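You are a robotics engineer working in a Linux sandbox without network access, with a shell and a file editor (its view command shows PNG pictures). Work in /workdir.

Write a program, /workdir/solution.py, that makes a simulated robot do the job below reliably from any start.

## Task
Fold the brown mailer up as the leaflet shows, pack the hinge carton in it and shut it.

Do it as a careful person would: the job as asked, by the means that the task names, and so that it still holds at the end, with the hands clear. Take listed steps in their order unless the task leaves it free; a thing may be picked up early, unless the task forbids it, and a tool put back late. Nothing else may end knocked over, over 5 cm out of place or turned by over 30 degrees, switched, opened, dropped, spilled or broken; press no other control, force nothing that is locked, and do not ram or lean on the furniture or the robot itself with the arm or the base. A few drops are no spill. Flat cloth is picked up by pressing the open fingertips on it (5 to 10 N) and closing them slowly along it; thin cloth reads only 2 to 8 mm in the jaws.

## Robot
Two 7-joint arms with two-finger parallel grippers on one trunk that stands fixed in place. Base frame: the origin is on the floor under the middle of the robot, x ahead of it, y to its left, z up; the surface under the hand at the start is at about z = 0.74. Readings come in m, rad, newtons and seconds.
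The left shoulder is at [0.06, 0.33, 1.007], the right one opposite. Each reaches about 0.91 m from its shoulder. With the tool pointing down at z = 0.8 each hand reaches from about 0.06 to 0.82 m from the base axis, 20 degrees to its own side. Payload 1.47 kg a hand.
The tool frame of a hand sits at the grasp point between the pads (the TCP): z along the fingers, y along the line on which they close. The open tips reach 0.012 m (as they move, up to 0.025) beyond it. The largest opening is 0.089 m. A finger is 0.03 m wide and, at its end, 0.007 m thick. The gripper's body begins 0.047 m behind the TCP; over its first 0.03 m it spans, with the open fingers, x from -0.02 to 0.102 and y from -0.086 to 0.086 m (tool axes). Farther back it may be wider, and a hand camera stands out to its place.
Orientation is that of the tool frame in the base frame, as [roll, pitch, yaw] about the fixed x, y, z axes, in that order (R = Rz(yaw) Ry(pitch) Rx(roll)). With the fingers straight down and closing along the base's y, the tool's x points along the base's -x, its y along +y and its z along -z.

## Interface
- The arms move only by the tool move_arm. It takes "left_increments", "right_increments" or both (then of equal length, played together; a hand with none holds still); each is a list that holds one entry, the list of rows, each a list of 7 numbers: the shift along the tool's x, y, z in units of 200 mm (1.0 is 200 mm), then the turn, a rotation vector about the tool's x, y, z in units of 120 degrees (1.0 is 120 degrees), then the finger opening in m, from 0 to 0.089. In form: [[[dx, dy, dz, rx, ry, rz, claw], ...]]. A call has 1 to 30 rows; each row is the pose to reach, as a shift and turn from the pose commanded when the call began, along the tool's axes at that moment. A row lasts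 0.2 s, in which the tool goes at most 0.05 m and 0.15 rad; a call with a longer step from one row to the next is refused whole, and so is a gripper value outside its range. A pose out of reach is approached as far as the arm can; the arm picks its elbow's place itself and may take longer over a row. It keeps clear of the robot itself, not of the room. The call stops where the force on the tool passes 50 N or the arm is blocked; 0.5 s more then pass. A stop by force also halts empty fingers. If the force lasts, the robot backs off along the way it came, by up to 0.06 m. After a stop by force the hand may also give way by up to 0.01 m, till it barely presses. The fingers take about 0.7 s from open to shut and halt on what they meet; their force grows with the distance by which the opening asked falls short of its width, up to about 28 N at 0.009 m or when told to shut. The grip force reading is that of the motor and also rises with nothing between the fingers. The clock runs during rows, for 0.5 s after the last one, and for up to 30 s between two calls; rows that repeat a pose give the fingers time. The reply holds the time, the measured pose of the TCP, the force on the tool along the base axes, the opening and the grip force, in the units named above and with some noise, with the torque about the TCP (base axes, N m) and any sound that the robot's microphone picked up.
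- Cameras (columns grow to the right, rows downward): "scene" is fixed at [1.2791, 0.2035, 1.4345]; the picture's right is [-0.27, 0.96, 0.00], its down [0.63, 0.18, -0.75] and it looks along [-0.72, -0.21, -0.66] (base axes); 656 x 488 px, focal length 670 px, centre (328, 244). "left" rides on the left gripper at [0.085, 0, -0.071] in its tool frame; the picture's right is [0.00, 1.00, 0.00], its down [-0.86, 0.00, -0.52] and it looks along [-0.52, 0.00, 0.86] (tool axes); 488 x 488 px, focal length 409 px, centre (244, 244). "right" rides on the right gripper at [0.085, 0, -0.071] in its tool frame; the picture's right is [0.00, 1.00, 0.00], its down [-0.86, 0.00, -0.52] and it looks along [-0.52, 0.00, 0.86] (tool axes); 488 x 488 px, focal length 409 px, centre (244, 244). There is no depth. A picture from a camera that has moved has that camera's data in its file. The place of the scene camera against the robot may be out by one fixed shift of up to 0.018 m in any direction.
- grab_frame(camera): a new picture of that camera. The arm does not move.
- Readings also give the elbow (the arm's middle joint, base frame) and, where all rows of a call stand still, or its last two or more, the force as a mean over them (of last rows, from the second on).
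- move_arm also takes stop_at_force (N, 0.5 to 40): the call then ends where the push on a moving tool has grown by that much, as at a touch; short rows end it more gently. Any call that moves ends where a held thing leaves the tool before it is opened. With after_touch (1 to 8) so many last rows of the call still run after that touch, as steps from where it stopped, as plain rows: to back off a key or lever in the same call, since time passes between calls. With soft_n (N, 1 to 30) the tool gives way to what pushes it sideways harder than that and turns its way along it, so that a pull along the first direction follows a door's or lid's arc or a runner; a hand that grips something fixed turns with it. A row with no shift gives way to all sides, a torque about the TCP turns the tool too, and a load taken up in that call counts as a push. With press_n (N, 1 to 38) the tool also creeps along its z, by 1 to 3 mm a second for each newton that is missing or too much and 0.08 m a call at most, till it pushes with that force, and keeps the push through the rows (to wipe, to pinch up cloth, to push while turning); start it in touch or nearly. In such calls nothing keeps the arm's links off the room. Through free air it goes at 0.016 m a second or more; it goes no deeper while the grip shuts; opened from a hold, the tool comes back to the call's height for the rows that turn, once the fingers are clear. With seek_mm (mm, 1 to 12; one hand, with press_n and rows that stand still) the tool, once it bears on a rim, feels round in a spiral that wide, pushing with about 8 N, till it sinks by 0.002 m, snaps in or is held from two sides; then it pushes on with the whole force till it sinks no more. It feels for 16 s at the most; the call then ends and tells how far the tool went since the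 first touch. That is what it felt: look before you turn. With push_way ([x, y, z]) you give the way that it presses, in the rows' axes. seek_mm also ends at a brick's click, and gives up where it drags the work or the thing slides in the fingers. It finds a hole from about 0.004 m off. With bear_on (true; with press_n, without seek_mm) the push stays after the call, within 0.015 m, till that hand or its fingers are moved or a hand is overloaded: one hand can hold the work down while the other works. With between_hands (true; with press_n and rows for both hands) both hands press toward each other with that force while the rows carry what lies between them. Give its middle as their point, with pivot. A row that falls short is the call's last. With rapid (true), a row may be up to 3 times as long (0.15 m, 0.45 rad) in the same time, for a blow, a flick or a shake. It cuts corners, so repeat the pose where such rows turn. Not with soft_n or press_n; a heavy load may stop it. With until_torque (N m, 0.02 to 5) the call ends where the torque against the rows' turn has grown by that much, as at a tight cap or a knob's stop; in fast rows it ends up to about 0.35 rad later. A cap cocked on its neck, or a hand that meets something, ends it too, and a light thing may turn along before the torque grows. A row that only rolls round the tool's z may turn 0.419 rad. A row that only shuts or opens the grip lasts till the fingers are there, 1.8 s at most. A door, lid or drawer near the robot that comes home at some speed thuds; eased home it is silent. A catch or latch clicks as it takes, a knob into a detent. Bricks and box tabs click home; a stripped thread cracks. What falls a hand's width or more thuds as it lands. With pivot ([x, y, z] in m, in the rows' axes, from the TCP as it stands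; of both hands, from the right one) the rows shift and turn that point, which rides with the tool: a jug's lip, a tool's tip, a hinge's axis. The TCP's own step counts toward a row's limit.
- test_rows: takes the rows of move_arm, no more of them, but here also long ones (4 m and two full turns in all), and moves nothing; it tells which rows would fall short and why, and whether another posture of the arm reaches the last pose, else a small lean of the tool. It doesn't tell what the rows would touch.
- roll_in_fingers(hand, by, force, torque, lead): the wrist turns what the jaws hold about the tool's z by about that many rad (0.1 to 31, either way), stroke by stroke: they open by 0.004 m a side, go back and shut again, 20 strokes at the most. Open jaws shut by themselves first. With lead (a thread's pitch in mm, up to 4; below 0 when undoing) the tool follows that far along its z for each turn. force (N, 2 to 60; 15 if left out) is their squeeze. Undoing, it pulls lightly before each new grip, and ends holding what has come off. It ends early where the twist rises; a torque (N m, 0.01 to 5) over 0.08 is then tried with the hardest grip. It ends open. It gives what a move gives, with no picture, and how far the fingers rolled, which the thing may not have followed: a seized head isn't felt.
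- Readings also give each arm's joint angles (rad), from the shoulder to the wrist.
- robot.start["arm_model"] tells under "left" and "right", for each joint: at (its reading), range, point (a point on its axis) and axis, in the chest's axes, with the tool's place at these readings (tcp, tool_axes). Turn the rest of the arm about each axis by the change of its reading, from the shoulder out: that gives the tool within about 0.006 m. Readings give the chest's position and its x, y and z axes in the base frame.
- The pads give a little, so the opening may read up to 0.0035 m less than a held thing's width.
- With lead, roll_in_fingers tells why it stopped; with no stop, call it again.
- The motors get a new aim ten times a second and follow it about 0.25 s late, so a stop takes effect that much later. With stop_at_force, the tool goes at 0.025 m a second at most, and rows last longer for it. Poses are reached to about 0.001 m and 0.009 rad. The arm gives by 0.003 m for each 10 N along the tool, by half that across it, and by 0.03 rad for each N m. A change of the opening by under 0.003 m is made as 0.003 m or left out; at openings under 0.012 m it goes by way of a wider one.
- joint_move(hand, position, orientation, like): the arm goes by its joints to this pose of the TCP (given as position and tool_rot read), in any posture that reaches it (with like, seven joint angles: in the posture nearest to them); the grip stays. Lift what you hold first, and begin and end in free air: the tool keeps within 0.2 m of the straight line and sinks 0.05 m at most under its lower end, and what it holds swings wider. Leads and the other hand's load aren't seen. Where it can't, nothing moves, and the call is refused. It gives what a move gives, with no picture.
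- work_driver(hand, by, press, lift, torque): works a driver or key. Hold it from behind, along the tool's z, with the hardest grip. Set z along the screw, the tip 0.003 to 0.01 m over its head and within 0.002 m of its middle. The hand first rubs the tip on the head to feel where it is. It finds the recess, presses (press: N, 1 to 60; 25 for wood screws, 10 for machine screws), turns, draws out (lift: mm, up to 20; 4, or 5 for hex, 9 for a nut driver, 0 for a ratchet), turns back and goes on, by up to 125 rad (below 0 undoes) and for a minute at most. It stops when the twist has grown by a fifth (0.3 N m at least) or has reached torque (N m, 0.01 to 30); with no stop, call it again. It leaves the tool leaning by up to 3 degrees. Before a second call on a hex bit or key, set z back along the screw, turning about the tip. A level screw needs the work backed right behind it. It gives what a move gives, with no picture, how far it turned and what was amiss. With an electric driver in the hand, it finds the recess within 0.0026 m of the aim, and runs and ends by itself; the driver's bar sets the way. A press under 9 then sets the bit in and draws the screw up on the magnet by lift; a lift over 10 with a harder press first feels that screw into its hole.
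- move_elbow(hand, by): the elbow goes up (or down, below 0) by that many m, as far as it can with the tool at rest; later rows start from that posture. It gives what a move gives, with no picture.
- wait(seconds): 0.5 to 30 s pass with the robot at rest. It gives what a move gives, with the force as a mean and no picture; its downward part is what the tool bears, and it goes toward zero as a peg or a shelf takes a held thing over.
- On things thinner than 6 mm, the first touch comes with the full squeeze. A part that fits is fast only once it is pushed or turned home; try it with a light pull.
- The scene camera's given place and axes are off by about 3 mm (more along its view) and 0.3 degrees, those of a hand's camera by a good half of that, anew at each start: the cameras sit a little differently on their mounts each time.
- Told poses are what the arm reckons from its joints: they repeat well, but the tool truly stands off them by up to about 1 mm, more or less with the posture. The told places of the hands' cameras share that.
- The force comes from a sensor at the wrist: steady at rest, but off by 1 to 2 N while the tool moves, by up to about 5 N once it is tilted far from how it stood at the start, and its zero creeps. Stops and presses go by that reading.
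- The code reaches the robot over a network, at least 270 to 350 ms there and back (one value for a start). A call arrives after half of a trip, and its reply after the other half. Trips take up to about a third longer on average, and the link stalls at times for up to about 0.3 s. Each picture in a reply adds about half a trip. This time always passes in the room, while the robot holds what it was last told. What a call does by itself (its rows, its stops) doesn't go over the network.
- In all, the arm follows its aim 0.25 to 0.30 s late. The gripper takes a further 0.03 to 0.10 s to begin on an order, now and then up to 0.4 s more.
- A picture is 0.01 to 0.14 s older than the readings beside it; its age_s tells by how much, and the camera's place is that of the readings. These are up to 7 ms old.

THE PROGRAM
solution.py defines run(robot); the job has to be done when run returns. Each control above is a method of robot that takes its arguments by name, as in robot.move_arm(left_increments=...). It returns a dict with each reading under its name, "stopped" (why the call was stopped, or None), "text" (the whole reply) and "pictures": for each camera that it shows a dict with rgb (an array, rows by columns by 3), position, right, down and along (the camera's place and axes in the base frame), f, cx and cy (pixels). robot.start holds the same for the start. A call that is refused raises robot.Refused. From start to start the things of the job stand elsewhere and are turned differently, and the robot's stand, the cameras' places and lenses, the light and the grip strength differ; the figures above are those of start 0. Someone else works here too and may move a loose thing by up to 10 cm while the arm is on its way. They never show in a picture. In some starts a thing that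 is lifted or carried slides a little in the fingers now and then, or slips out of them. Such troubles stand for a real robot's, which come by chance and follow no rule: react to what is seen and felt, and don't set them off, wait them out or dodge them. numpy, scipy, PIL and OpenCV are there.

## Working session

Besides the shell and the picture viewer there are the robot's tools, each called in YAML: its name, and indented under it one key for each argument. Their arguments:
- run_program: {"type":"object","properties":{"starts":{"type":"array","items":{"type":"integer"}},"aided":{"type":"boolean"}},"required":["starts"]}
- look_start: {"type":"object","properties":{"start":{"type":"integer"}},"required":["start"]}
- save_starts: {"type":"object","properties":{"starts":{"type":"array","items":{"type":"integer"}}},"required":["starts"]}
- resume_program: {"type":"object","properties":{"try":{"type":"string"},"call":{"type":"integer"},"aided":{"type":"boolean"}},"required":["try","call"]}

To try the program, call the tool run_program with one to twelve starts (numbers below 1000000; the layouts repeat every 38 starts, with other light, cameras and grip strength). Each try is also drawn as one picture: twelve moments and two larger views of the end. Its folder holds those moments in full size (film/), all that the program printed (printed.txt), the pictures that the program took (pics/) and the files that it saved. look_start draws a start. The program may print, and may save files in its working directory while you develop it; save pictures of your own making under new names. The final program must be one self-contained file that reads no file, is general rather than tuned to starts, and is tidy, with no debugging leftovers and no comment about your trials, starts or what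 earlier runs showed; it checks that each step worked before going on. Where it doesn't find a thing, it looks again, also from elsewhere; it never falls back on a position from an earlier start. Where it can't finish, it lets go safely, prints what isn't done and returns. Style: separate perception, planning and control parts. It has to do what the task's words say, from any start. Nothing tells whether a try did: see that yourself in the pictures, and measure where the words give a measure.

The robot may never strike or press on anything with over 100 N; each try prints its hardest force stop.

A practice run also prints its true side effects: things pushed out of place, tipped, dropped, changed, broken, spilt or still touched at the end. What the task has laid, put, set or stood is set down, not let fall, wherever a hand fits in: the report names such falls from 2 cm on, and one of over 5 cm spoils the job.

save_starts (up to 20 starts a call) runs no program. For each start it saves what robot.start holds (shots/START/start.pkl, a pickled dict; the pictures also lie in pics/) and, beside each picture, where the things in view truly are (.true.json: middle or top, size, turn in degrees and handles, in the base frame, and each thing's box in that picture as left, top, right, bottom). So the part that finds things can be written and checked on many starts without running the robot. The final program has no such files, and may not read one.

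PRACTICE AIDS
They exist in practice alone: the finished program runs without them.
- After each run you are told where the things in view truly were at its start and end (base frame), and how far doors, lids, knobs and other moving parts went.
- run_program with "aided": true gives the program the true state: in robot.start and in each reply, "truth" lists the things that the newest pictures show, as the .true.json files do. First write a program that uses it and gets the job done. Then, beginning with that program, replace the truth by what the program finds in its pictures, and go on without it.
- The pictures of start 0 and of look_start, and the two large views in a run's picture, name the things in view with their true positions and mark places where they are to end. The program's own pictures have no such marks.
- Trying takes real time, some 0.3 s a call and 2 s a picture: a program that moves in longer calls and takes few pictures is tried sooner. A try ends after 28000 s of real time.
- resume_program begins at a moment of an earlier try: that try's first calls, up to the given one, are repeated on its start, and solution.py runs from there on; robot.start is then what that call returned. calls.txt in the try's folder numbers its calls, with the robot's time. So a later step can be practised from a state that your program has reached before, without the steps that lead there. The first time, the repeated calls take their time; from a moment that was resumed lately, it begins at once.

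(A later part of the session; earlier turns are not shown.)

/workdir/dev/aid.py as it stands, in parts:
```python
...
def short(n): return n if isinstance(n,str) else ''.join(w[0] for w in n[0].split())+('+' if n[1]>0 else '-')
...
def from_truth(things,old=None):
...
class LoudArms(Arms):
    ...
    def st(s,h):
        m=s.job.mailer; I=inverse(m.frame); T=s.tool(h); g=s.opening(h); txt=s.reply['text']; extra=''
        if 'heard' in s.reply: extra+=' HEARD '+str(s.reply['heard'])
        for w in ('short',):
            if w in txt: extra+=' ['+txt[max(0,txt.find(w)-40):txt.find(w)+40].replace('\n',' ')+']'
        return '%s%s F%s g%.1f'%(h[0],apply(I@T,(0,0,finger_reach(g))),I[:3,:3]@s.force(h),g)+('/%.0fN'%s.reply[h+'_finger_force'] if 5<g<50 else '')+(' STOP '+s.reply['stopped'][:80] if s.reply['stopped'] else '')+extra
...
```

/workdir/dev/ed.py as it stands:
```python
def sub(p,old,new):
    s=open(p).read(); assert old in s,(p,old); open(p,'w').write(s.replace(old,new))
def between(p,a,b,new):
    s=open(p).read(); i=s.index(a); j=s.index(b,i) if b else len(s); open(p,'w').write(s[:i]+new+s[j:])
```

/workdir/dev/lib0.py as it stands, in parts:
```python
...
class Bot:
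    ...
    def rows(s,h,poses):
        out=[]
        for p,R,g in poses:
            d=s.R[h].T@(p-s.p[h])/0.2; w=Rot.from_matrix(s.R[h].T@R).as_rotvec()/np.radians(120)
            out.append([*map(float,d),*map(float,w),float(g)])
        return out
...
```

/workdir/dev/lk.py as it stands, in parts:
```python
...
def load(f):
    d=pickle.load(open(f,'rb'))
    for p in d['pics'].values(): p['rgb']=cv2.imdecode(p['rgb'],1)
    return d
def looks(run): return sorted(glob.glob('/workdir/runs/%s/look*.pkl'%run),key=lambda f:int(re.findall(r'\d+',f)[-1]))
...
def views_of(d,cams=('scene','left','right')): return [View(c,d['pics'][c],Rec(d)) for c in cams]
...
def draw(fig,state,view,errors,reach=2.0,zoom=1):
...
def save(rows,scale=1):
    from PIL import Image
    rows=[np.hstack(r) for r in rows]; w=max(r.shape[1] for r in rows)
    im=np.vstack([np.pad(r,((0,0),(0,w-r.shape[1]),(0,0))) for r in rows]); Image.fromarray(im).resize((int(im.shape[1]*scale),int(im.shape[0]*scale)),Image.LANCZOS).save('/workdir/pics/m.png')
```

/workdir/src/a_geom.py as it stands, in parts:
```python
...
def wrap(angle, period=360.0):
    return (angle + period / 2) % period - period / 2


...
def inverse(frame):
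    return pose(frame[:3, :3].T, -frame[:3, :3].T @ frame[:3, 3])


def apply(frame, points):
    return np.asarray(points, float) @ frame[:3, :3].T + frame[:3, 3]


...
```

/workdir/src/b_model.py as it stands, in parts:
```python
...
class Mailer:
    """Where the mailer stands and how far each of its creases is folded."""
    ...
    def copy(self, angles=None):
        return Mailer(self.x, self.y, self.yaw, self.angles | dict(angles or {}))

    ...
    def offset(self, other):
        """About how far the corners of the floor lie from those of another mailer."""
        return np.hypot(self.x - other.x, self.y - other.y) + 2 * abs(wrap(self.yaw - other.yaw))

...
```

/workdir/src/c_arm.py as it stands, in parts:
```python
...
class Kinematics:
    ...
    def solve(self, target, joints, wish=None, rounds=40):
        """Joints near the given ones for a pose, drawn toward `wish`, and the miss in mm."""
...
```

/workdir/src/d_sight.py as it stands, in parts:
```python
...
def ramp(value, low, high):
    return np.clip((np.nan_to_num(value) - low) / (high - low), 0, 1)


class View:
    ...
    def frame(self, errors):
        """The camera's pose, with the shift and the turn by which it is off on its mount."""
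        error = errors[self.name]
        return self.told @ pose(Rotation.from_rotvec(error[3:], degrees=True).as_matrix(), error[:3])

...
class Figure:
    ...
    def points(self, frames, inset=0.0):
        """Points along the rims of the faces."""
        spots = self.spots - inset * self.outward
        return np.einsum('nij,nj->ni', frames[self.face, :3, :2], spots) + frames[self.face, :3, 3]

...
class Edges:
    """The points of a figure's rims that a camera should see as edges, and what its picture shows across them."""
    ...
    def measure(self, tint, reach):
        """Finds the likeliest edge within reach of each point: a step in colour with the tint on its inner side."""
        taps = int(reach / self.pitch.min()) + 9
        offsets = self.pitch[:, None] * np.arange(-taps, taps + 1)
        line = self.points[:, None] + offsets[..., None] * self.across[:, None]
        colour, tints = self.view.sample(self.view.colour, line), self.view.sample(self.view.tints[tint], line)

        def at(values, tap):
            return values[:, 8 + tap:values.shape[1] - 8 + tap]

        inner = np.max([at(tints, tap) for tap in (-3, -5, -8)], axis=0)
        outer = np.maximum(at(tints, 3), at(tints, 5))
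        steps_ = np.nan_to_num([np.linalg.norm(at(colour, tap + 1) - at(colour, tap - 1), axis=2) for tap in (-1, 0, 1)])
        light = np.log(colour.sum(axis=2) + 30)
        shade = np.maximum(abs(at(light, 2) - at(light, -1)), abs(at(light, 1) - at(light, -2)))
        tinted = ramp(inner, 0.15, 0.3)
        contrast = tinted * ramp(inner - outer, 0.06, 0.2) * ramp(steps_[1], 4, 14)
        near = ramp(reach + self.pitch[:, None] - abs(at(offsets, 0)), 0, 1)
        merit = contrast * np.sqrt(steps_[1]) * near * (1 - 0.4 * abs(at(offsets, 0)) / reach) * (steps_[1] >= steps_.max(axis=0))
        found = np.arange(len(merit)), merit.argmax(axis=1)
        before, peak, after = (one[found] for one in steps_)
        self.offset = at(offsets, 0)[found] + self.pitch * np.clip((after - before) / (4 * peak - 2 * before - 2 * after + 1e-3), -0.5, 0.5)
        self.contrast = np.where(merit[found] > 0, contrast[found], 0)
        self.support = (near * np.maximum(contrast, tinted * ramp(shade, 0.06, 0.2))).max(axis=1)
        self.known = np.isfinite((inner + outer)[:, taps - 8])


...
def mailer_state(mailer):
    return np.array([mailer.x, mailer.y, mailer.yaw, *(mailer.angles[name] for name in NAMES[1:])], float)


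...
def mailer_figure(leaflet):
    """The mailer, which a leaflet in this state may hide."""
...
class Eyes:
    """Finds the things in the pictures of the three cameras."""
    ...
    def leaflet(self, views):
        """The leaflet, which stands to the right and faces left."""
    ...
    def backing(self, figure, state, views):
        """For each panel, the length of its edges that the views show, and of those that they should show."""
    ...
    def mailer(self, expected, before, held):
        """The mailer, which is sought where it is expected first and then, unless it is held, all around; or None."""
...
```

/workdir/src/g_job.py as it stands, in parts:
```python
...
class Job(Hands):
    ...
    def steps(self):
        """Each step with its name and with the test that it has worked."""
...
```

```bash
cd /workdir; cat > dev/p2.py <<'EOF'
"""mailer tracking over the recorded looks of a run; own estimates carried forward"""
exec(open('/workdir/dev/lk.py').read())
def setup(run):
    L=looks(run); d=load(L[0]); e=Eyes(None,None); V=views_of(d); m=from_truth(d['truth'])
    e.leaflet(V)
    # calibrate with the true place
    st,e.errors,_=fit(mailer_figure(e.leaflet_state),mailer_state(m),np.array([.3,.3,.1]+[.01]*(len(NAMES)-1)),V,e.errors,e.doubts,(24,18,12,8,5,3,2,2)); e.doubts=MEASURED
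    e.leaflet(V)
    return L,e,m
def track(run,quiet=False):
    L,e,m=setup(run); true=m.copy(); print(run,{k:v.round(1) for k,v in e.errors.items()})
    for k,f in enumerate(L[1:],1):
        d=load(f); true=from_truth(d['truth'],true)
        if 'expected' not in d: continue
        ex=Mailer(*d['expected']); bf=Mailer(*d['before']); ch={n:v for n,v in ex.angles.items() if v!=bf.angles[n]}
        # carry own error forward
        E=Mailer(ex.x,ex.y,ex.yaw,m.angles|ch)
        V=views_of(d); e.views=lambda:V; t=time.time(); info=[]
        old=e.settled
        def spy(*a):
            r=old(*a); info.append('%.0f/%.2f/%.1f'%r[1:]); return r
        e.settled=spy; got=e.mailer(E,m,d['held']); e.settled=old
        if got is None: print(' ',k,d['tag'][:18],'NONE',info); m=true.copy(); continue
        m=got; dd=apply(inverse(true.frame),m.frame[:3,3])
        bad=' '.join('%s=%.0f(%.0f)'%(short(n),v,true.angles[n]) for n,v in m.angles.items() if abs(v-true.angles[n])>4)
        if not quiet or bad or np.hypot(*dd[:2])>1.5 or abs(wrap(m.yaw-true.yaw))>.7:
            print(' ',k,d['tag'][:18],'%.1f %.1f %.1f'%(dd[0],dd[1],wrap(m.yaw-true.yaw)),info,'%.1fs'%(time.time()-t),bad,flush=True)
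if _n=='__main__':
    for r in sys.argv[2:]: track(r,sys.argv[1]=='q')
EOF
export OMP_NUM_THREADS=1; python dev/p2.py v 045_start0 > /tmp/a.txt 2>&1 & python dev/p2.py v 045_start18 > /tmp/b.txt 2>&1; wait; cat /tmp/a.txt /tmp/b.txt
```

```text
045_start0 {'scene': array([ 4.5, 12.4,  2.5,  0. , -0.1, -0.5]), 'left': array([-1. , -0. ,  4.1,  0.1,  0.1, -0.1]), 'right': array([ 2. ,  0.3,  1.1, -0. ,  0.2, -0.1])}
  1 0 the front wall -0.4 -0.4 -0.1 ['1710/0.99/0.9'] 0.2s 
  2 0 the front wall -0.7 0.3 0.4 ['3679/0.95/0.8'] 0.6s 
  3 1 the back wall's  1.0 0.5 0.4 ['1776/0.96/1.1'] 0.2s 
  4 1 the back wall's  0.6 -2.3 0.2 ['1843/0.88/0.9'] 0.6s 
  5 1 the back wall's  0.4 -2.4 0.2 ['1646/0.82/1.0'] 1.0s 
  6 2 the back wall -0.1 -0.3 0.3 ['2564/0.93/0.9'] 1.0s 
  7 3 a back ear 1.5 -0.2 0.0 ['1851/0.86/0.9'] 0.7s 
  8 3 a back ear 1.4 -0.7 0.0 ['1800/0.83/0.9'] 1.5s 
  9 4 a front ear 1.6 -0.6 0.0 ['1783/0.81/1.0'] 1.1s 
  10 5 an outer side wa 0.7 -1.0 0.1 ['1631/0.81/1.1'] 1.4s 
  11 6 a back ear -0.4 -0.4 0.1 ['1670/0.80/0.9'] 1.4s 
  12 7 a front ear -1.3 0.4 0.1 ['1711/0.81/0.9'] 1.1s 
  13 8 an outer side wa -0.2 0.3 0.1 ['1826/0.88/0.9'] 1.4s i-=-3(-7)
  14 9 an inner side wa -0.7 -1.0 -0.0 ['1931/0.92/0.9'] 1.1s i-=-3(-7)
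  15 10 an inner side w -0.1 -0.3 0.2 ['1572/0.87/1.0'] 1.0s o+=84(90) t+=12(81) i+=2(100)
  16 11 a tab 0.5 -0.8 0.1 ['1129/0.89/0.9'] 1.7s i+=54(87) o-=124(90) t-=-3(78) i-=-5(102)
  17 12 a tab 0.1 0.1 0.3 ['2441/0.89/0.8'] 1.6s i+=54(87)
  18 13 the tuck -0.4 1.3 0.5 ['2055/0.90/0.8'] 0.3s i+=54(87)
  19 13 the tuck -0.0 2.2 0.4 ['1103/0.80/1.0'] 1.0s tuck=51(56) i+=54(87)
  20 14 a wing 0.2 1.7 0.3 ['1103/0.82/1.1'] 1.0s tuck=51(56) i+=54(88)
  21 15 a wing 0.5 -0.6 -0.3 ['1223/0.90/1.0'] 1.1s i+=54(88)
  28 16 the packing of  0.9 -1.9 0.1 ['922/0.89/1.2'] 0.3s i+=54(88) o-=99(89)
  29 16 the packing of  0.2 0.1 -0.3 ['2253/0.89/0.8'] 0.8s i+=54(88) o-=100(89)
  31 17 the shutting of -0.6 1.3 -0.3 ['1477/0.96/1.0'] 0.3s i+=54(88) o-=100(89)
  32 17 the shutting of 0.4 0.2 -0.5 ['1809/0.94/0.9'] 1.1s tuck=84(89) i+=54(88) o-=99(89)
045_start18 {'scene': array([-5.4,  1.8, 13.2,  0.1,  0. ,  0.2]), 'left': array([-0.4, -0.8,  1.4,  0.1, -0. ,  0.1]), 'right': array([ 2.3, -0.8,  2.6,  0.1,  0. ,  0.1])}
  1 0 the front wall 0.6 1.9 0.1 ['1386/0.98/1.0'] 0.2s 
  2 0 the front wall -0.2 0.0 0.2 ['3323/0.97/0.8'] 0.6s 
  3 1 the back wall's  1.4 1.7 0.2 ['1113/0.99/1.1'] 0.2s 
  4 1 the back wall's  1.3 -0.4 0.2 ['1781/0.89/1.1'] 0.5s 
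  5 1 the back wall's  1.4 1.8 -0.2 ['1417/0.81/1.0'] 0.9s 
  6 2 the back wall -1.2 0.4 -0.5 ['1804/0.94/0.9'] 1.0s 
  7 3 a back ear 1.4 0.2 0.1 ['1483/0.83/1.0'] 0.6s 
  8 3 a back ear 2.0 -0.2 0.0 ['1402/0.79/1.0'] 1.5s 
  9 4 a front ear 2.0 0.1 0.0 ['1412/0.80/1.0'] 1.0s 
  10 5 an outer side wa 0.8 -0.6 0.1 ['1208/0.77/1.1'] 1.3s 
  11 6 a back ear -1.5 0.8 -0.4 ['1255/0.84/1.0'] 1.3s 
  12 7 a front ear -1.7 0.6 -0.4 ['1285/0.85/1.0'] 1.0s 
  13 8 an outer side wa -1.0 0.6 -0.2 ['1385/0.92/1.0'] 1.3s 
  14 9 an inner side wa -0.6 0.6 -0.1 ['1442/0.90/0.9'] 1.0s i-=-2(-8)
  15 10 an inner side w -1.6 0.8 -0.1 ['859/0.81/1.1'] 1.3s t+=12(81) i+=1(100) i-=-4(-8)
  16 11 a tab 0.9 0.5 -0.2 ['1028/0.89/1.0'] 1.2s o-=123(90) t-=-1(72) i-=-4(108)
  17 12 a tab -0.3 0.5 -0.2 ['1687/0.85/0.9'] 1.5s 
  18 13 the tuck -0.5 1.4 -0.2 ['1471/0.88/0.8'] 0.3s 
  19 13 the tuck -0.4 0.9 -0.3 ['770/0.86/1.0'] 0.9s tuck=60(54)
  20 14 a wing -0.3 1.1 -0.2 ['781/0.86/1.0'] 1.0s tuck=59(54)
  21 15 a wing 0.4 -0.0 -0.2 ['1037/0.91/1.0'] 0.9s 
  26 16 the packing of  0.9 -0.6 -0.1 ['845/0.92/1.2'] 0.3s o-=99(89)
  27 16 the packing of  -0.2 0.3 0.3 ['1673/0.86/0.9'] 0.3s o-=99(89)
  29 17 the shutting of -0.9 0.9 0.3 ['820/0.96/0.9'] 0.3s o-=99(89)
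  30 17 the shutting of -0.1 0.8 0.1 ['1469/0.90/0.9'] 1.1s o-=99(89)
```

```bash
cd /workdir; python - <<'EOF'
exec(open('dev/ed.py').read())
sub('dev/p2.py',"""        d=load(f); true=from_truth(d['truth'],true)
        if 'expected' not in d: continue
        ex=Mailer(*d['expected']); bf=Mailer(*d['before']); ch={n:v for n,v in ex.angles.items() if v!=bf.angles[n]}
""","""        d=load(f)
        if 'expected' not in d: continue
        ex=Mailer(*d['expected']); bf=Mailer(*d['before']); ch={n:v for n,v in ex.angles.items() if v!=bf.angles[n]}
        m=m.copy({n:v for n,v in bf.angles.items() if v!=true.angles[n]}); true=from_truth(d['truth'],ex)
""")
sub('dev/p2.py',"def track(run,quiet=False):","def track(run,quiet=False,pics=()):\n    rows=[]")
sub('dev/p2.py',"        bad=' '","        if k in pics: rows.append([draw(mailer_figure(e.leaflet_state),mailer_state(m),v,e.errors) for v in V]); save(rows)\n        bad=' '")
sub('dev/p2.py',"    for r in sys.argv[2:]: track(r,sys.argv[1]=='q')","    for r in sys.argv[2:]: track('045_start'+r if r.isdigit() else r,sys.argv[1]!='v',[int(k) for k in sys.argv[1].split(',')[1:]])")
EOF
export OMP_NUM_THREADS=1; python dev/p2.py q,17,28 0 1 15 > /tmp/a.txt 2>&1 & python dev/p2.py q 18 31 33 > /tmp/b.txt 2>&1; wait; cat /tmp/a.txt /tmp/b.txt
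```

```text
045_start0 {'scene': array([ 4.5, 12.4,  2.5,  0. , -0.1, -0.5]), 'left': array([-1. , -0. ,  4.1,  0.1,  0.1, -0.1]), 'right': array([ 2. ,  0.3,  1.1, -0. ,  0.2, -0.1])}
  4 1 the back wall's  0.6 -2.3 0.2 ['1843/0.88/0.9'] 0.6s 
  5 1 the back wall's  0.4 -2.4 0.2 ['1646/0.82/1.0'] 1.0s 
  7 3 a back ear 1.5 -0.2 0.0 ['1851/0.86/0.9'] 0.6s 
  8 3 a back ear 1.4 -0.7 0.0 ['1800/0.83/0.9'] 1.3s 
  9 4 a front ear 1.6 -0.6 0.0 ['1783/0.81/1.0'] 1.0s 
  13 8 an outer side wa -0.2 0.3 0.1 ['1826/0.88/0.9'] 1.3s i-=-3(-7)
  14 9 an inner side wa -0.7 -1.0 -0.0 ['1931/0.92/0.9'] 1.0s i-=-3(-7)
  19 13 the tuck -0.0 2.2 0.4 ['1105/0.80/1.0'] 0.9s tuck=51(56)
  20 14 a wing 0.2 1.7 0.3 ['1108/0.82/1.1'] 0.9s tuck=51(56)
  28 16 the packing of  0.9 -2.0 0.1 ['923/0.89/1.2'] 1.0s o-=99(89)
  29 16 the packing of  0.2 0.1 -0.3 ['2253/0.90/0.8'] 0.7s o-=100(89)
  31 17 the shutting of -0.6 1.3 -0.3 ['1477/0.96/1.0'] 0.3s o-=100(89)
  32 17 the shutting of 0.4 0.2 -0.5 ['1814/0.94/0.9'] 1.0s tuck=84(89) o-=99(89)
045_start1 {'scene': array([ 8.5,  9.9,  0.8, -0. ,  0.2,  0.1]), 'left': array([-0.1,  0.5,  4.9,  0. ,  0.1,  0.1]), 'right': array([0., 0., 0., 0., 0., 0.])}
  1 0 the front wall -0.9 2.2 0.0 ['1616/0.91/1.0'] 0.2s 
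  2 0 the front wall -0.6 1.8 0.1 ['3549/0.88/0.8'] 0.3s 
  3 0 the front wall -1.0 2.3 0.1 ['1638/0.92/1.0'] 0.2s 
  6 1 the back wall's  -0.9 1.3 -0.4 ['2020/0.88/0.9'] 0.6s 
  7 1 the back wall's  -0.2 1.8 -0.5 ['1632/0.78/0.9'] 0.9s 
  8 2 the back wall 0.7 1.5 -0.4 ['1891/0.79/0.9'] 0.9s 
  9 2 the back wall -1.6 -1.2 0.4 ['2339/0.84/0.9'] 1.0s 
  13 5 an outer side wa -0.9 1.4 -0.2 ['1633/0.84/1.2'] 1.3s 
  15 7 a front ear -1.6 0.2 0.3 ['1701/0.85/0.9'] 1.0s fe-=88(93)
  16 8 an outer side wa -1.1 0.1 0.3 ['1594/0.81/1.0'] 1.3s fe-=88(93)
  17 9 an inner side wa -0.8 1.0 -0.3 ['1751/0.91/1.0'] 1.4s fe-=88(93)
  18 10 an inner side w -0.8 -0.9 -0.1 ['1257/0.82/1.2'] 0.8s fe-=88(93)
  19 11 a tab -1.4 -0.3 0.0 ['1195/0.92/1.1'] 1.2s t-=80(74) i-=100(106)
  21 13 the tuck -1.3 1.3 -0.4 ['1885/0.91/0.8'] 0.3s o-=94(89)
  22 13 the tuck -1.6 0.5 0.6 ['1219/0.86/1.0'] 1.0s 
  32 17 the shutting of -0.1 2.3 0.3 ['1551/0.95/1.0'] 0.3s 
  33 17 the shutting of -1.1 -0.5 0.6 ['1892/0.98/0.9'] 1.0s tuck=78(88)
045_start15 {'scene': array([-3.2,  9.6,  2.3, -0.1, -0.2, -0.1]), 'left': array([-0.3,  0.6, -0.1, -0. ,  0.1, -0.1]), 'right': array([ 2.3,  1. ,  1.4, -0.1,  0.2, -0.1])}
  2 0 the front wall -1.3 -0.7 -0.3 ['3880/0.96/0.8'] 0.3s 
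  7 1 the back wall's  -0.4 -2.4 0.2 ['1708/0.81/1.0'] 0.9s 
  9 3 a back ear 0.9 -1.9 0.2 ['1514/0.76/0.9'] 0.6s 
  10 3 a back ear 0.7 -2.0 0.2 ['1495/0.74/1.0'] 1.5s 
  11 4 a front ear 0.9 -1.9 0.1 ['1538/0.77/0.9'] 1.1s 
  12 5 an outer side wa -0.2 -2.1 0.1 ['1328/0.73/1.1'] 1.4s 
  13 6 a back ear -0.3 -0.2 0.0 ['1655/0.77/1.0'] 1.4s be-=88(92)
  14 7 a front ear -0.2 0.1 -0.0 ['1696/0.78/1.0'] 1.1s fe-=88(92) be-=88(92)
  15 8 an outer side wa 0.1 -0.2 0.0 ['1765/0.87/1.0'] 1.5s fe-=88(92) be-=88(92)
  16 9 an inner side wa -0.7 -0.7 -0.2 ['1661/0.89/0.9'] 1.1s fe-=88(92)
  18 11 a tab -0.4 -0.7 -0.2 ['1084/0.86/1.0'] 1.3s t-=80(71) i-=100(109)
  19 12 a tab 0.3 -0.5 0.3 ['2610/0.90/0.8'] 1.4s t-=81(92)
  20 13 the tuck -0.1 0.9 0.4 ['2137/0.92/0.8'] 0.3s t-=82(92)
  21 13 the tuck 0.6 0.4 0.3 ['1374/0.93/1.0'] 0.9s t-=82(92)
  22 14 a wing 0.6 0.1 0.2 ['1370/0.94/0.9'] 1.0s lid=3(-1) t-=82(92)
  23 15 a wing -0.9 -1.4 -0.1 ['1126/0.90/1.0'] 0.9s t-=82(92)
  28 16 the packing of  -0.4 -2.0 0.2 ['1336/0.93/1.1'] 0.9s o-=99(89) t-=82(92)
  29 16 the packing of  0.2 -0.9 0.0 ['2290/0.90/0.9'] 0.3s o-=100(89) t-=82(92)
  31 17 the shutting of -0.4 0.8 0.1 ['1543/0.97/0.9'] 0.3s o-=100(89) t-=82(92)
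  32 17 the shutting of -0.4 -0.2 0.3 ['1895/0.92/0.9'] 1.0s be+=85(89) o-=100(89) t-=82(92)
045_start18 {'scene': array([-5.4,  1.8, 13.2,  0.1,  0. ,  0.2]), 'left': array([-0.4, -0.8,  1.4,  0.1, -0. ,  0.1]), 'right': array([ 2.3, -0.8,  2.6,  0.1,  0. ,  0.1])}
  1 0 the front wall 0.6 1.9 0.1 ['1386/0.98/1.0'] 0.3s 
  3 1 the back wall's  1.4 1.7 0.2 ['1113/0.99/1.1'] 0.3s 
  5 1 the back wall's  1.4 1.8 -0.2 ['1414/0.81/1.0'] 1.0s 
  8 3 a back ear 1.9 -0.5 0.1 ['1402/0.79/1.0'] 1.3s 
  9 4 a front ear 1.9 0.4 -0.1 ['1389/0.79/1.0'] 0.9s 
  11 6 a back ear -1.5 0.8 -0.4 ['1255/0.84/1.0'] 1.2s 
  12 7 a front ear -1.7 0.6 -0.4 ['1287/0.86/1.0'] 0.9s 
  14 9 an inner side wa -0.6 0.6 -0.1 ['1447/0.90/0.9'] 0.9s i-=-2(-8)
  15 10 an inner side w -1.5 0.8 -0.1 ['865/0.80/1.1'] 0.9s i-=-4(-8)
  16 11 a tab 1.0 0.5 -0.2 ['1028/0.88/1.0'] 0.9s t-=80(72) i-=100(108)
  18 13 the tuck -0.5 1.4 -0.2 ['1470/0.88/0.8'] 0.3s 
  19 13 the tuck -0.4 0.9 -0.3 ['775/0.86/1.0'] 0.8s tuck=60(54)
  20 14 a wing -0.3 1.1 -0.2 ['781/0.86/1.0'] 0.9s tuck=59(54)
  26 16 the packing of  0.9 -0.6 -0.1 ['845/0.92/1.2'] 0.3s o-=99(89)
  27 16 the packing of  -0.2 0.3 0.3 ['1668/0.86/0.9'] 0.3s o-=99(89)
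  29 17 the shutting of -0.9 0.9 0.3 ['821/0.96/0.9'] 0.3s o-=99(89)
  30 17 the shutting of -0.1 0.8 0.1 ['1467/0.89/0.9'] 1.0s o-=99(89)
045_start31 {'scene': array([-1. , -0.2, 18.4, -0.1, -0.1, -0.1]), 'left': array([-0.2,  1.2, -0.5, -0.1,  0.2, -0.3]), 'right': array([ 1. ,  1.3,  2.4, -0.1,  0.1, -0.1])}
  2 0 the front wall -0.8 0.2 -0.2 ['3514/0.88/0.8'] 0.6s front=54(72)
  3 1 the back wall's  -0.6 -1.0 -0.2 ['1321/0.78/1.1'] 0.2s front=57(72)
  7 2 the back wall 1.2 -1.8 -0.2 ['2453/0.86/0.9'] 1.0s 
  8 3 a back ear -1.4 -0.7 0.2 ['1765/0.79/1.0'] 1.3s 
  9 4 a front ear -1.7 -0.7 0.3 ['1773/0.80/1.0'] 1.0s 
  10 5 an outer side wa -2.6 -1.0 0.3 ['1626/0.80/1.0'] 1.4s 
  11 6 a back ear 1.6 -0.3 0.0 ['1502/0.76/0.9'] 1.3s 
  14 9 an inner side wa -1.6 -1.7 -0.1 ['1656/0.90/1.0'] 1.0s 
  15 10 an inner side w 1.6 -2.6 -1.0 ['1227/0.84/1.0'] 0.9s 
  16 11 a tab -4.5 -1.6 0.1 ['966/0.79/1.0'] 1.3s t-=80(72) i-=100(108)
  17 12 a tab 1.4 -1.6 -0.0 ['2252/0.96/0.9'] 1.4s 
  21 15 a wing -3.1 -1.1 -0.8 ['1180/0.90/1.1'] 0.9s 
  30 16 the packing of  -3.8 -0.8 -0.2 ['945/0.81/1.1'] 0.3s 
  31 16 the packing of  1.7 -0.7 -0.1 ['972/0.47/1.6', '2096/0.81/0.9'] 2.3s tuck=58(47)
  34 17 the shutting of 1.7 -1.0 0.3 ['1812/0.87/0.9'] 1.0s tuck=54(89)
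045_start33 {'scene': array([ 9. , 10. , 14.7, -0.2, -0.1, -0.1]), 'left': array([-0.2, -1.6,  2.8,  0.2,  0.1,  0.1]), 'right': array([ 1.2,  1. ,  1.9, -0.1,  0.1,  0. ])}
  2 0 the front wall -1.5 -1.4 0.2 ['4118/0.95/0.7'] 0.7s 
  3 1 the back wall's  -0.4 -1.5 0.1 ['2056/0.99/0.9'] 0.3s 
  4 1 the back wall's  0.5 -2.1 0.2 ['2285/0.92/1.0'] 0.6s 
  5 1 the back wall's  0.9 -1.4 -0.2 ['1468/0.82/1.0'] 0.9s 
  10 5 an outer side wa 0.0 -1.7 0.1 ['1512/0.75/1.1'] 1.3s 
  13 8 an outer side wa -1.1 -0.9 0.0 ['1845/0.82/0.9'] 1.3s t-=10(3)
  14 8 an outer side wa -0.4 -0.6 -0.1 ['1793/0.79/0.9'] 1.4s t-=11(6)
  15 9 an inner side wa -0.6 -2.0 -0.2 ['1641/0.93/0.9'] 1.0s be-=88(93) t-=11(6) i-=0(6)
  16 10 an inner side w -0.3 -0.1 0.0 ['1353/0.80/1.0'] 1.0s lid=6(0) tuck=-4(1) t+=80(73) i+=100(107) t-=10(6) i-=0(6)
  17 11 a tab -0.7 -0.9 -0.1 ['1161/0.88/1.0'] 1.2s lid=6(0) tuck=-3(1)
  18 12 a tab 0.4 -0.9 0.1 ['2183/0.98/0.8'] 1.3s tuck=-3(1)
  29 16 the packing of  -0.1 -1.8 -0.1 ['1151/0.95/1.1'] 0.3s 
  30 16 the packing of  -0.4 -1.5 -0.4 ['2123/0.92/0.8'] 0.3s 
  32 17 the shutting of -1.8 0.5 -0.3 ['944/0.95/1.0'] 0.3s 
  33 17 the shutting of 0.2 -1.1 0.1 ['1768/0.99/0.9'] 1.1s back=87(91) lid=97(91) tuck=51(88)
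```

```bash
cd /workdir; export OMP_NUM_THREADS=1; python dev/p2.py q,2,34 31 >/dev/null
```

```text
(no output)
```

View /workdir/pics/m.png

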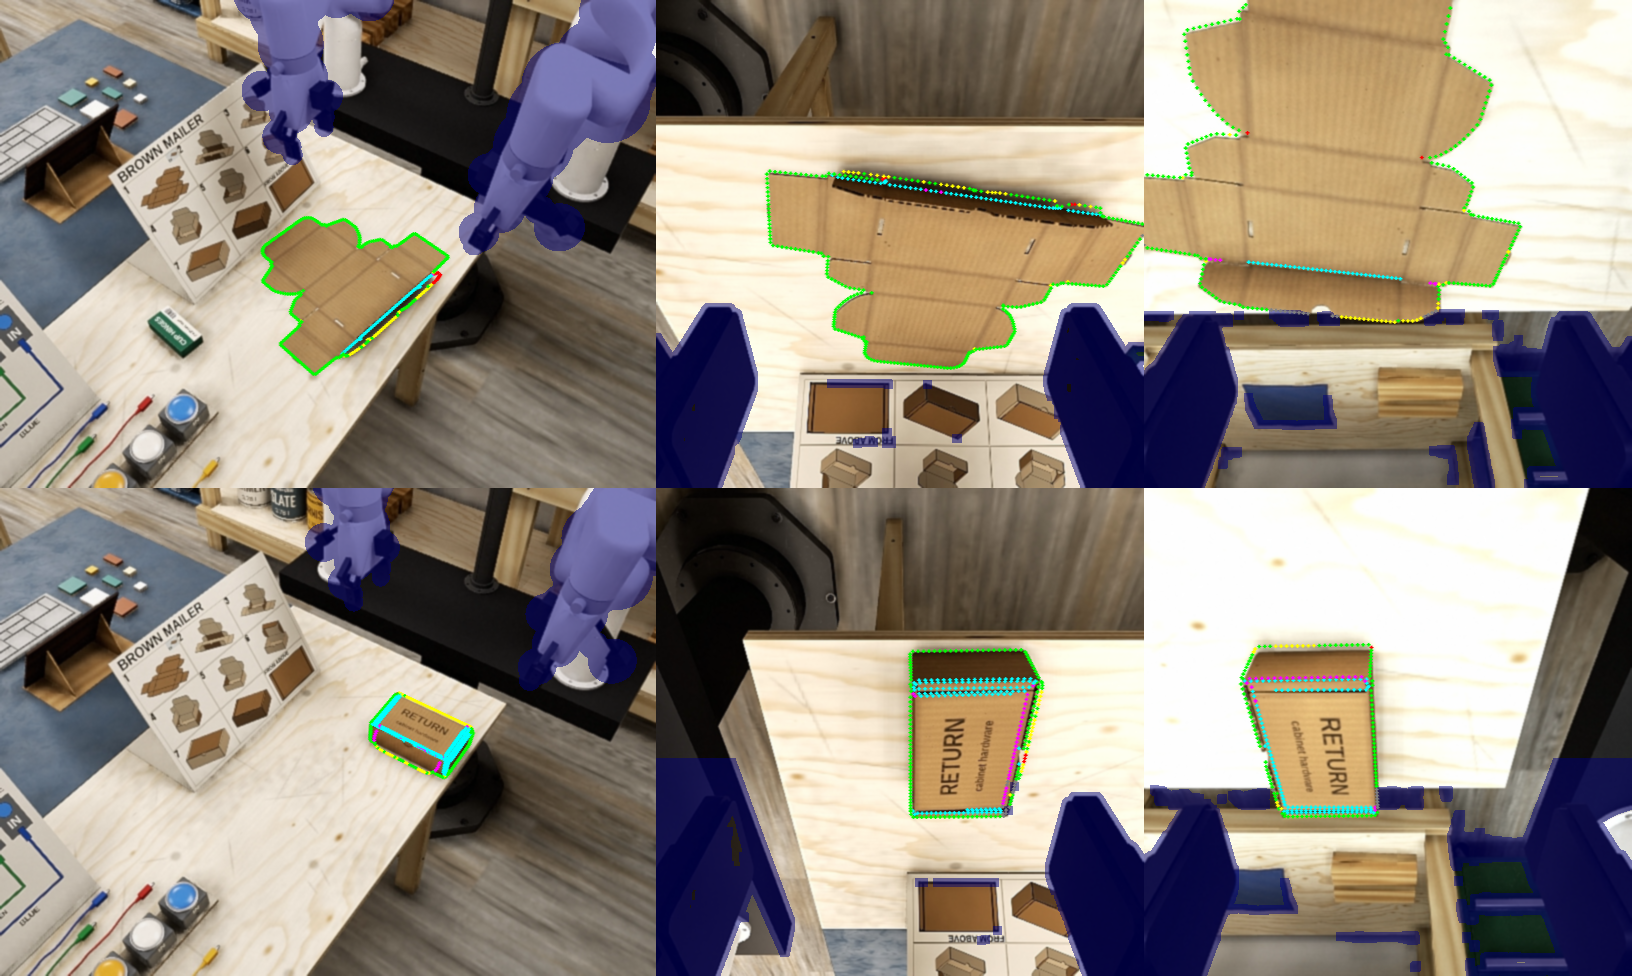

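```bash
cd /workdir; cat > dev/p3.py <<'EOF'
"""merit of crease angles at the true pose, for the creases that were worked on (success) and for the next one (faked failure)"""
_n2=__name__; __name__='x'
exec(open('/workdir/dev/p2.py').read())
def calib_all(run):
    L,e,m=setup(run); true=m.copy(); fig=mailer_figure(e.leaflet_state); out=[]
    for f in L:
        d=load(f); true=from_truth(d['truth'],Mailer(*d['expected']) if 'expected' in d else true); out.append((d,true))
    for rnd in range(2):
        for d,t in out[:16:2]:
            e.errors=fit(fig,mailer_state(t),np.array([.5,.5,.2]+[1]*(len(NAMES)-1)),views_of(d),e.errors,{k:v*(.7 if rnd==0 else .35) for k,v in MEASURED.items()},(5,3,2))[1]
    return e,fig,out
if _n2=='__main__':
  for r in sys.argv[1:]:
    e,fig,out=calib_all('045_start'+r); print(r,{k:v.round(1) for k,v in e.errors.items()})
    for k,(d,t) in enumerate(out):
        if 'expected' not in d: continue
        ex=Mailer(*d['expected']); bf=Mailer(*d['before']); V=views_of(d); st=mailer_state(t)
        for n,v in ex.angles.items():
            if v!=bf.angles[n]:
                p=NAMES.index(n); A=steps(-6,126,3); M=[]
                for a in A:
                    s=st.copy(); s[p+2]=a; sh,du=e.backing(fig,s,V); M.append((sh-.55*du).sum())
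                M=np.array(M); near=abs(A-t.angles[n])<=4.5; far=abs(A-t.angles[n])>9
                mg=M[near].max()-M[far].max()
                if mg<40: print('  ',k,short(n),'true %.0f'%t.angles[n],'rival',A[far][M[far].argmax()],'margin %.0f'%mg,'vs before %.0f'%(M[near].max()-M[abs(A-bf.angles[n]).argmin()]))
EOF
export OMP_NUM_THREADS=1; python dev/p3.py 0 1 15 > /tmp/a.txt 2>&1 & python dev/p3.py 18 31 33 > /tmp/b.txt 2>&1; wait; cat /tmp/a.txt /tmp/b.txt
```

```text
0 {'scene': array([ 4.5, 12.7,  3.4,  0. , -0.1, -0.4]), 'left': array([-1.7,  0.1,  5.1,  0. ,  0. , -0.1]), 'right': array([ 1. , -0.2,  1.5, -0.1,  0. , -0.1])}
   9 fe+ true 89 rival 78.0 margin 30 vs before 132
   16 t+ true 92 rival 66.0 margin -9 vs before 7
   16 i+ true 87 rival 102.0 margin -6 vs before -1
   17 t- true 92 rival 78.0 margin -18 vs before -18
   17 i- true 88 rival 78.0 margin -6 vs before 38
   19 tuck true 56 rival 66.0 margin 40 vs before 334
   21 w+ true 93 rival 102.0 margin 15 vs before 273
   32 tuck true 89 rival 75.0 margin -48 vs before 167
1 {'scene': array([ 8.7, 10.2,  1.1, -0. ,  0.2,  0.1]), 'left': array([0.7, 0.8, 5.8, 0. , 0.2, 0.1]), 'right': array([ 1.1,  0.1, -1.2, -0. ,  0.1, -0. ])}
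   14 be- true 89 rival 78.0 margin 36 vs before 192
   15 fe- true 93 rival 81.0 margin 35 vs before 172
   19 t+ true 89 rival 54.0 margin 3 vs before 3
   19 i+ true 90 rival 54.0 margin -21 vs before 10
   20 t- true 93 rival 78.0 margin -6 vs before 62
   20 i- true 86 rival 72.0 margin 22 vs before 74
   24 w+ true 95 rival 105.0 margin 40 vs before 131
   33 tuck true 88 rival 63.0 margin -41 vs before 223
15 {'scene': array([-3.5,  9.7,  3. , -0.1, -0.2, -0.1]), 'left': array([-0.6,  1. , -0.3, -0.1,  0. , -0.1]), 'right': array([ 0.9,  0.5,  1.5, -0.1,  0.1, -0.1])}
   11 fe+ true 90 rival 78.0 margin 28 vs before 129
   18 t+ true 90 rival 78.0 margin -5 vs before -8
   18 i+ true 89 rival 105.0 margin 4 vs before 9
   19 t- true 92 rival 81.0 margin -19 vs before 74
   19 i- true 87 rival 75.0 margin 7 vs before 140
   23 front true 90 rival 99.0 margin 37 vs before 16
   23 w+ true 95 rival 84.0 margin 12 vs before 240
   32 tuck true 88 rival 75.0 margin -7 vs before 242
18 {'scene': array([-5.6,  2. , 13.6,  0.1,  0. ,  0.2]), 'left': array([-0.6, -0. ,  2.1, -0.1, -0. ,  0.1]), 'right': array([ 2.1, -0.4,  4. ,  0. , -0. ,  0.1])}
   9 fe+ true 90 rival 81.0 margin 22 vs before 189
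   12 fe- true 89 rival 78.0 margin 35 vs before 124
   16 t+ true 92 rival 105.0 margin -2 vs before 0
   16 i+ true 88 rival 102.0 margin -1 vs before 2
   17 t- true 92 rival 81.0 margin -17 vs before 71
   17 i- true 87 rival 75.0 margin 9 vs before 114
   19 front true 90 rival 117.0 margin 12 vs before 4
   19 tuck true 54 rival 63.0 margin -16 vs before 199
   20 front true 90 rival 117.0 margin 15 vs before 4
   20 w- true 94 rival 84.0 margin 28 vs before 132
   21 front true 90 rival 99.0 margin 18 vs before 1
   21 w+ true 94 rival 105.0 margin 12 vs before 314
   30 tuck true 88 rival 75.0 margin -54 vs before 158
31 {'scene': array([-0.7, -0. , 18.8, -0.1, -0. , -0.1]), 'left': array([ 0. ,  0.6, -1. ,  0. ,  0.1, -0.3]), 'right': array([-0.2, -0.4,  2.6, -0. ,  0. , -0.1])}
   2 front true 72 rival 54.0 margin -26 vs before 975
   12 fe- true 89 rival 78.0 margin 33 vs before 185
   16 t+ true 91 rival 54.0 margin -12 vs before 5
   16 i+ true 88 rival 51.0 margin -10 vs before 18
   17 t- true 91 rival 81.0 margin -8 vs before 61
   17 i- true 88 rival 78.0 margin 10 vs before 95
   20 w- true 94 rival 84.0 margin 38 vs before 164
   21 w+ true 94 rival 105.0 margin 37 vs before 192
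   34 tuck true 89 rival 78.0 margin -5 vs before 249
33 {'scene': array([ 9.4, 10.1, 15.6, -0.3, -0.1, -0.1]), 'left': array([-0. , -1.5,  2.9,  0.1,  0.1,  0.1]), 'right': array([ 0.2,  0.8,  2.8, -0.1, -0.1,  0.1])}
   9 fe+ true 89 rival 99.0 margin 37 vs before 227
   12 fe- true 89 rival 78.0 margin 9 vs before 190
   13 t- true 3 rival 12.0 margin 27 vs before 0
   14 t- true 6 rival 15.0 margin 16 vs before 165
   17 t+ true 90 rival 57.0 margin -1 vs before 1
   17 i+ true 89 rival 54.0 margin -6 vs before 9
   18 t- true 92 rival 81.0 margin -26 vs before -26
   18 i- true 87 rival 69.0 margin 17 vs before 36
   20 front true 90 rival 108.0 margin -17 vs before 0
   21 front true 90 rival 108.0 margin -3 vs before 1
   21 w- true 95 rival 105.0 margin 9 vs before 155
   22 front true 90 rival 111.0 margin -11 vs before 3
   22 w+ true 95 rival 84.0 margin 25 vs before 139
   33 tuck true 88 rival 60.0 margin -3 vs before 188
```

```bash
cd /workdir; cat > dev/p4.py <<'EOF'
"""is the along-view error a focal error? residuals at true poses"""
_n4=__name__; __name__='x'
exec(open('/workdir/dev/p3.py').read())
for r in sys.argv[1:]:
    e,fig,out=calib_all('045_start'+r)
    for cam in ('left','right','scene'):
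        A=[];b=[];w=[]
        for d,t in out[:18]:
            if cam not in d['pics']: continue
            v=views_of(d,[cam])[0]; E=Edges(fig,mailer_state(t),v,e.errors,3.0)
            ok=E.bare&(E.contrast>.8); P=E.points[ok]; a=E.across[ok]
            xy=P*(1,1,0); r2=((P[:,:2]/P[:,2:])**2).sum(1)
            A.append(np.column_stack([-a,-np.radians(np.cross(P,a)),(xy*a).sum(1)/100,(xy*a).sum(1)*r2/100,np.ones(len(P))])); b.append(E.offset[ok]); w.append(1/(0.1+E.pitch[ok]))
        A,b,w=map(np.concatenate,(A,b,w)); res=[]
        for cols in ([0,1,2,3,4,5],[0,1,2,3,4,5,8],[0,1,2,3,4,5,6,8],[0,1,2,3,4,5,6,7,8]):
            ww=w.copy(); P=np.diag(1/np.array([3,3,6,.3,.3,.3,2,5,1.])[cols]**2) if cam!='scene' else np.diag(1/np.array([1,1,1,.1,.1,.1,.5,5,1.])[cols]**2)
            for it in range(6):
                M=A[:,cols]; x=np.linalg.solve(M.T*ww**2@M+P,M.T*ww**2@b); rr=b-M@x; ww=w/(1+(rr/.7)**2)
            res.append('%.3f'%np.median(abs(rr)))
            if len(cols)>7: res.append('z %.1f '%(x[2]+e.errors[cam][2])+' '.join('%.2f'%q for q in x[6:]))
        print(r,cam,len(b),'z0 %.1f'%e.errors[cam][2],res)
EOF
export OMP_NUM_THREADS=1; python dev/p4.py 0 1 15 > /tmp/a.txt 2>&1 & python dev/p4.py 18 31 33 > /tmp/b.txt 2>&1; wait; cat /tmp/a.txt /tmp/b.txt
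```

```text
0 left 1844 z0 5.1 ['0.514', '0.491', '0.505', 'z 3.5 0.46 -0.26', '0.502', 'z 4.1 0.50 -0.76 -0.29']
0 right 1885 z0 1.5 ['0.410', '0.410', '0.414', 'z 2.6 -0.26 -0.10', '0.422', 'z 1.5 -0.26 1.41 -0.04']
0 scene 3292 z0 3.4 ['0.437', '0.418', '0.419', 'z 3.3 0.22 -0.27', '0.414', 'z 3.4 0.07 2.10 -0.26']
1 left 1874 z0 5.8 ['0.665', '0.649', '0.613', 'z 6.6 -0.48 0.61', '0.627', 'z 7.3 -0.34 -1.58 0.59']
1 right 1924 z0 -1.2 ['0.397', '0.395', '0.399', 'z -2.1 -0.10 0.06', '0.406', 'z -3.6 -0.15 2.41 0.15']
1 scene 3254 z0 1.1 ['0.433', '0.430', '0.430', 'z 1.1 0.20 -0.11', '0.423', 'z 0.9 0.10 1.83 -0.11']
15 left 1947 z0 -0.3 ['0.361', '0.358', '0.359', 'z -1.3 0.02 0.10', '0.357', 'z -1.0 0.01 -0.26 0.08']
15 right 1987 z0 1.5 ['0.440', '0.439', '0.439', 'z 4.3 -0.70 0.02', '0.419', 'z 2.7 -0.58 1.38 0.07']
15 scene 3048 z0 3.0 ['0.441', '0.437', '0.390', 'z 3.3 0.64 -0.50', '0.393', 'z 3.3 0.62 0.59 -0.49']
18 left 1801 z0 2.1 ['0.566', '0.548', '0.551', 'z 2.1 0.08 -0.25', '0.537', 'z 1.7 0.03 0.71 -0.22']
18 right 1932 z0 4.0 ['0.429', '0.426', '0.415', 'z 5.9 -0.64 0.08', '0.398', 'z 2.0 -0.07 2.32 0.18']
18 scene 1829 z0 13.6 ['0.349', '0.350', '0.352', 'z 13.5 0.19 -0.15', '0.352', 'z 13.5 0.19 -0.02 -0.15']
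31 left 1778 z0 -1.0 ['0.426', '0.424', '0.404', 'z -0.5 -0.30 -0.04', '0.406', 'z -0.9 -0.32 0.57 0.01']
31 right 1855 z0 2.6 ['0.517', '0.514', '0.520', 'z 2.8 0.18 -0.09', '0.478', 'z 0.7 0.22 2.38 0.05']
31 scene 2783 z0 18.8 ['0.542', '0.547', '0.545', 'z 19.0 0.06 0.00', '0.516', 'z 18.9 -0.12 4.67 -0.01']
33 left 1836 z0 2.9 ['0.522', '0.520', '0.519', 'z 1.1 0.47 0.04', '0.520', 'z 1.6 0.45 -0.62 0.03']
33 right 1784 z0 2.8 ['0.464', '0.458', '0.458', 'z 0.5 0.44 0.12', '0.442', 'z -0.7 0.47 1.40 0.19']
33 scene 3388 z0 15.6 ['0.440', '0.438', '0.438', 'z 16.6 0.05 -0.16', '0.437', 'z 16.0 -0.11 2.20 -0.14']
```

```bash
cd /workdir; cp src/d_sight.py /tmp/d_sight_v1.py; python - <<'EOF'
exec(open('dev/ed.py').read())
sub('src/d_sight.py',"""        steps_ = np.nan_to_num([np.linalg.norm(at(colour, tap + 1) - at(colour, tap - 1), axis=2) for tap in (-1, 0, 1)])
        light = np.log(colour.sum(axis=2) + 30)
        shade = np.maximum(abs(at(light, 2) - at(light, -1)), abs(at(light, 1) - at(light, -2)))
        tinted = ramp(inner, 0.15, 0.3)
        contrast = tinted * ramp(inner - outer, 0.06, 0.2) * ramp(steps_[1], 4, 14)
""","""        slope = np.nan_to_num(np.linalg.norm(np.gradient(colour, axis=1), axis=2))
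        steps_ = np.array([at(slope, tap) for tap in (-1, 0, 1)])
        sharp = steps_[1] - (at(slope, -5) + at(slope, 5)) / 2
        shade = sharp / (at(colour, 0).mean(axis=2) + 10)
        tinted = ramp(inner, 0.15, 0.3)
        contrast = tinted * ramp(inner - outer, 0.06, 0.2) * ramp(sharp, 1.5, 5)
""")
sub('src/d_sight.py',"tinted * ramp(shade, 0.06, 0.2)","tinted * ramp(shade, 0.01, 0.04)")
EOF
export OMP_NUM_THREADS=1; python dev/p3.py 0 1 15 > /tmp/a.txt 2>&1 & python dev/p3.py 18 31 33 > /tmp/b.txt 2>&1; wait; cat /tmp/a.txt /tmp/b.txt | grep -v ' [ti][+-] '
```

```text
0 {'scene': array([ 4.6, 12.6,  3.3,  0. , -0.1, -0.4]), 'left': array([-1.5,  0.1,  5. ,  0. ,  0. , -0.1]), 'right': array([ 1. , -0.2,  1.5, -0.1,  0. , -0.1])}
   9 fe+ true 89 rival 78.0 margin 20 vs before 147
   32 tuck true 89 rival 75.0 margin -42 vs before 206
1 {'scene': array([ 8.7, 10.2,  1.1, -0. ,  0.2,  0.1]), 'left': array([0.7, 0.7, 5.7, 0. , 0.2, 0.1]), 'right': array([ 1.1,  0.1, -1.3, -0. ,  0.1, -0. ])}
   12 fe+ true 90 rival 102.0 margin 33 vs before 176
   14 be- true 89 rival 78.0 margin 33 vs before 167
   33 tuck true 88 rival 78.0 margin -2 vs before 294
15 {'scene': array([-3.5,  9.7,  3.1, -0.1, -0.2, -0.1]), 'left': array([-0.6,  1. , -0.3, -0.1,  0. , -0.1]), 'right': array([ 0.8,  0.6,  1.5, -0.1,  0.1, -0.1])}
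   11 fe+ true 90 rival 78.0 margin 32 vs before 148
   23 w+ true 95 rival 105.0 margin 20 vs before 252
   32 tuck true 88 rival 75.0 margin -2 vs before 230
18 {'scene': array([-5.5,  1.9, 13.6,  0.1,  0. ,  0.2]), 'left': array([-0.6, -0. ,  2.1, -0.1, -0. ,  0.1]), 'right': array([ 2.1, -0.4,  4. ,  0. , -0. ,  0.1])}
   9 fe+ true 90 rival 81.0 margin 19 vs before 207
   11 front true 90 rival 120.0 margin 27 vs before 1
   11 be- true 90 rival 78.0 margin 34 vs before 98
   12 fe- true 89 rival 78.0 margin 35 vs before 131
   19 front true 90 rival 120.0 margin 31 vs before 1
   19 tuck true 54 rival 63.0 margin -13 vs before 199
   20 front true 90 rival 105.0 margin 33 vs before 1
   20 w- true 94 rival 84.0 margin 30 vs before 111
   21 front true 90 rival 102.0 margin 22 vs before 8
   21 w+ true 94 rival 105.0 margin 17 vs before 304
   30 tuck true 88 rival 75.0 margin -54 vs before 162
31 {'scene': array([-0.6, -0.1, 19. , -0.1, -0. , -0.1]), 'left': array([ 0.1,  0.6, -1. ,  0. ,  0.1, -0.3]), 'right': array([-0.2, -0.4,  2.5, -0. ,  0. , -0.1])}
   2 front true 72 rival 54.0 margin -18 vs before 861
   34 tuck true 89 rival 72.0 margin -1 vs before 312
33 {'scene': array([ 9.3, 10.2, 15.5, -0.2, -0.1, -0.1]), 'left': array([ 0. , -1.5,  3. ,  0.1,  0.1,  0.1]), 'right': array([ 0.2,  0.9,  2.8, -0.1, -0.1,  0.1])}
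   12 fe- true 89 rival 78.0 margin 27 vs before 199
   20 front true 90 rival 108.0 margin 2 vs before 0
   21 front true 90 rival 108.0 margin 13 vs before 0
   21 w- true 95 rival 105.0 margin 20 vs before 138
   22 front true 90 rival 108.0 margin -1 vs before 0
   22 w+ true 95 rival 84.0 margin 31 vs before 140
   33 tuck true 88 rival 60.0 margin -3 vs before 199
```

```bash
cd /workdir; cat > dev/v2.py <<'EOF'
"""v2 run look [name=angle]: draws the true state"""
_n4=__name__; __name__='x'
exec(open('/workdir/dev/p3.py').read())
e,fig,out=calib_all('045_start'+sys.argv[1]); d,t=out[int(sys.argv[2])]; V=views_of(d)
rows=[[draw(fig,mailer_state(m),v,e.errors,zoom=2) for v in V[1:]] for m in (t,)]+[[cv2.resize(d['pics'][c]['rgb'],None,fx=2,fy=2,interpolation=cv2.INTER_CUBIC) for c in ('left','right')]]
a,b=map(int,sys.argv[3:5])
save([[im[a:b] for im in r] for r in rows],0.85)
EOF
OMP_NUM_THREADS=1 python dev/v2.py 31 2 280 720
```

```text
(no output)
```

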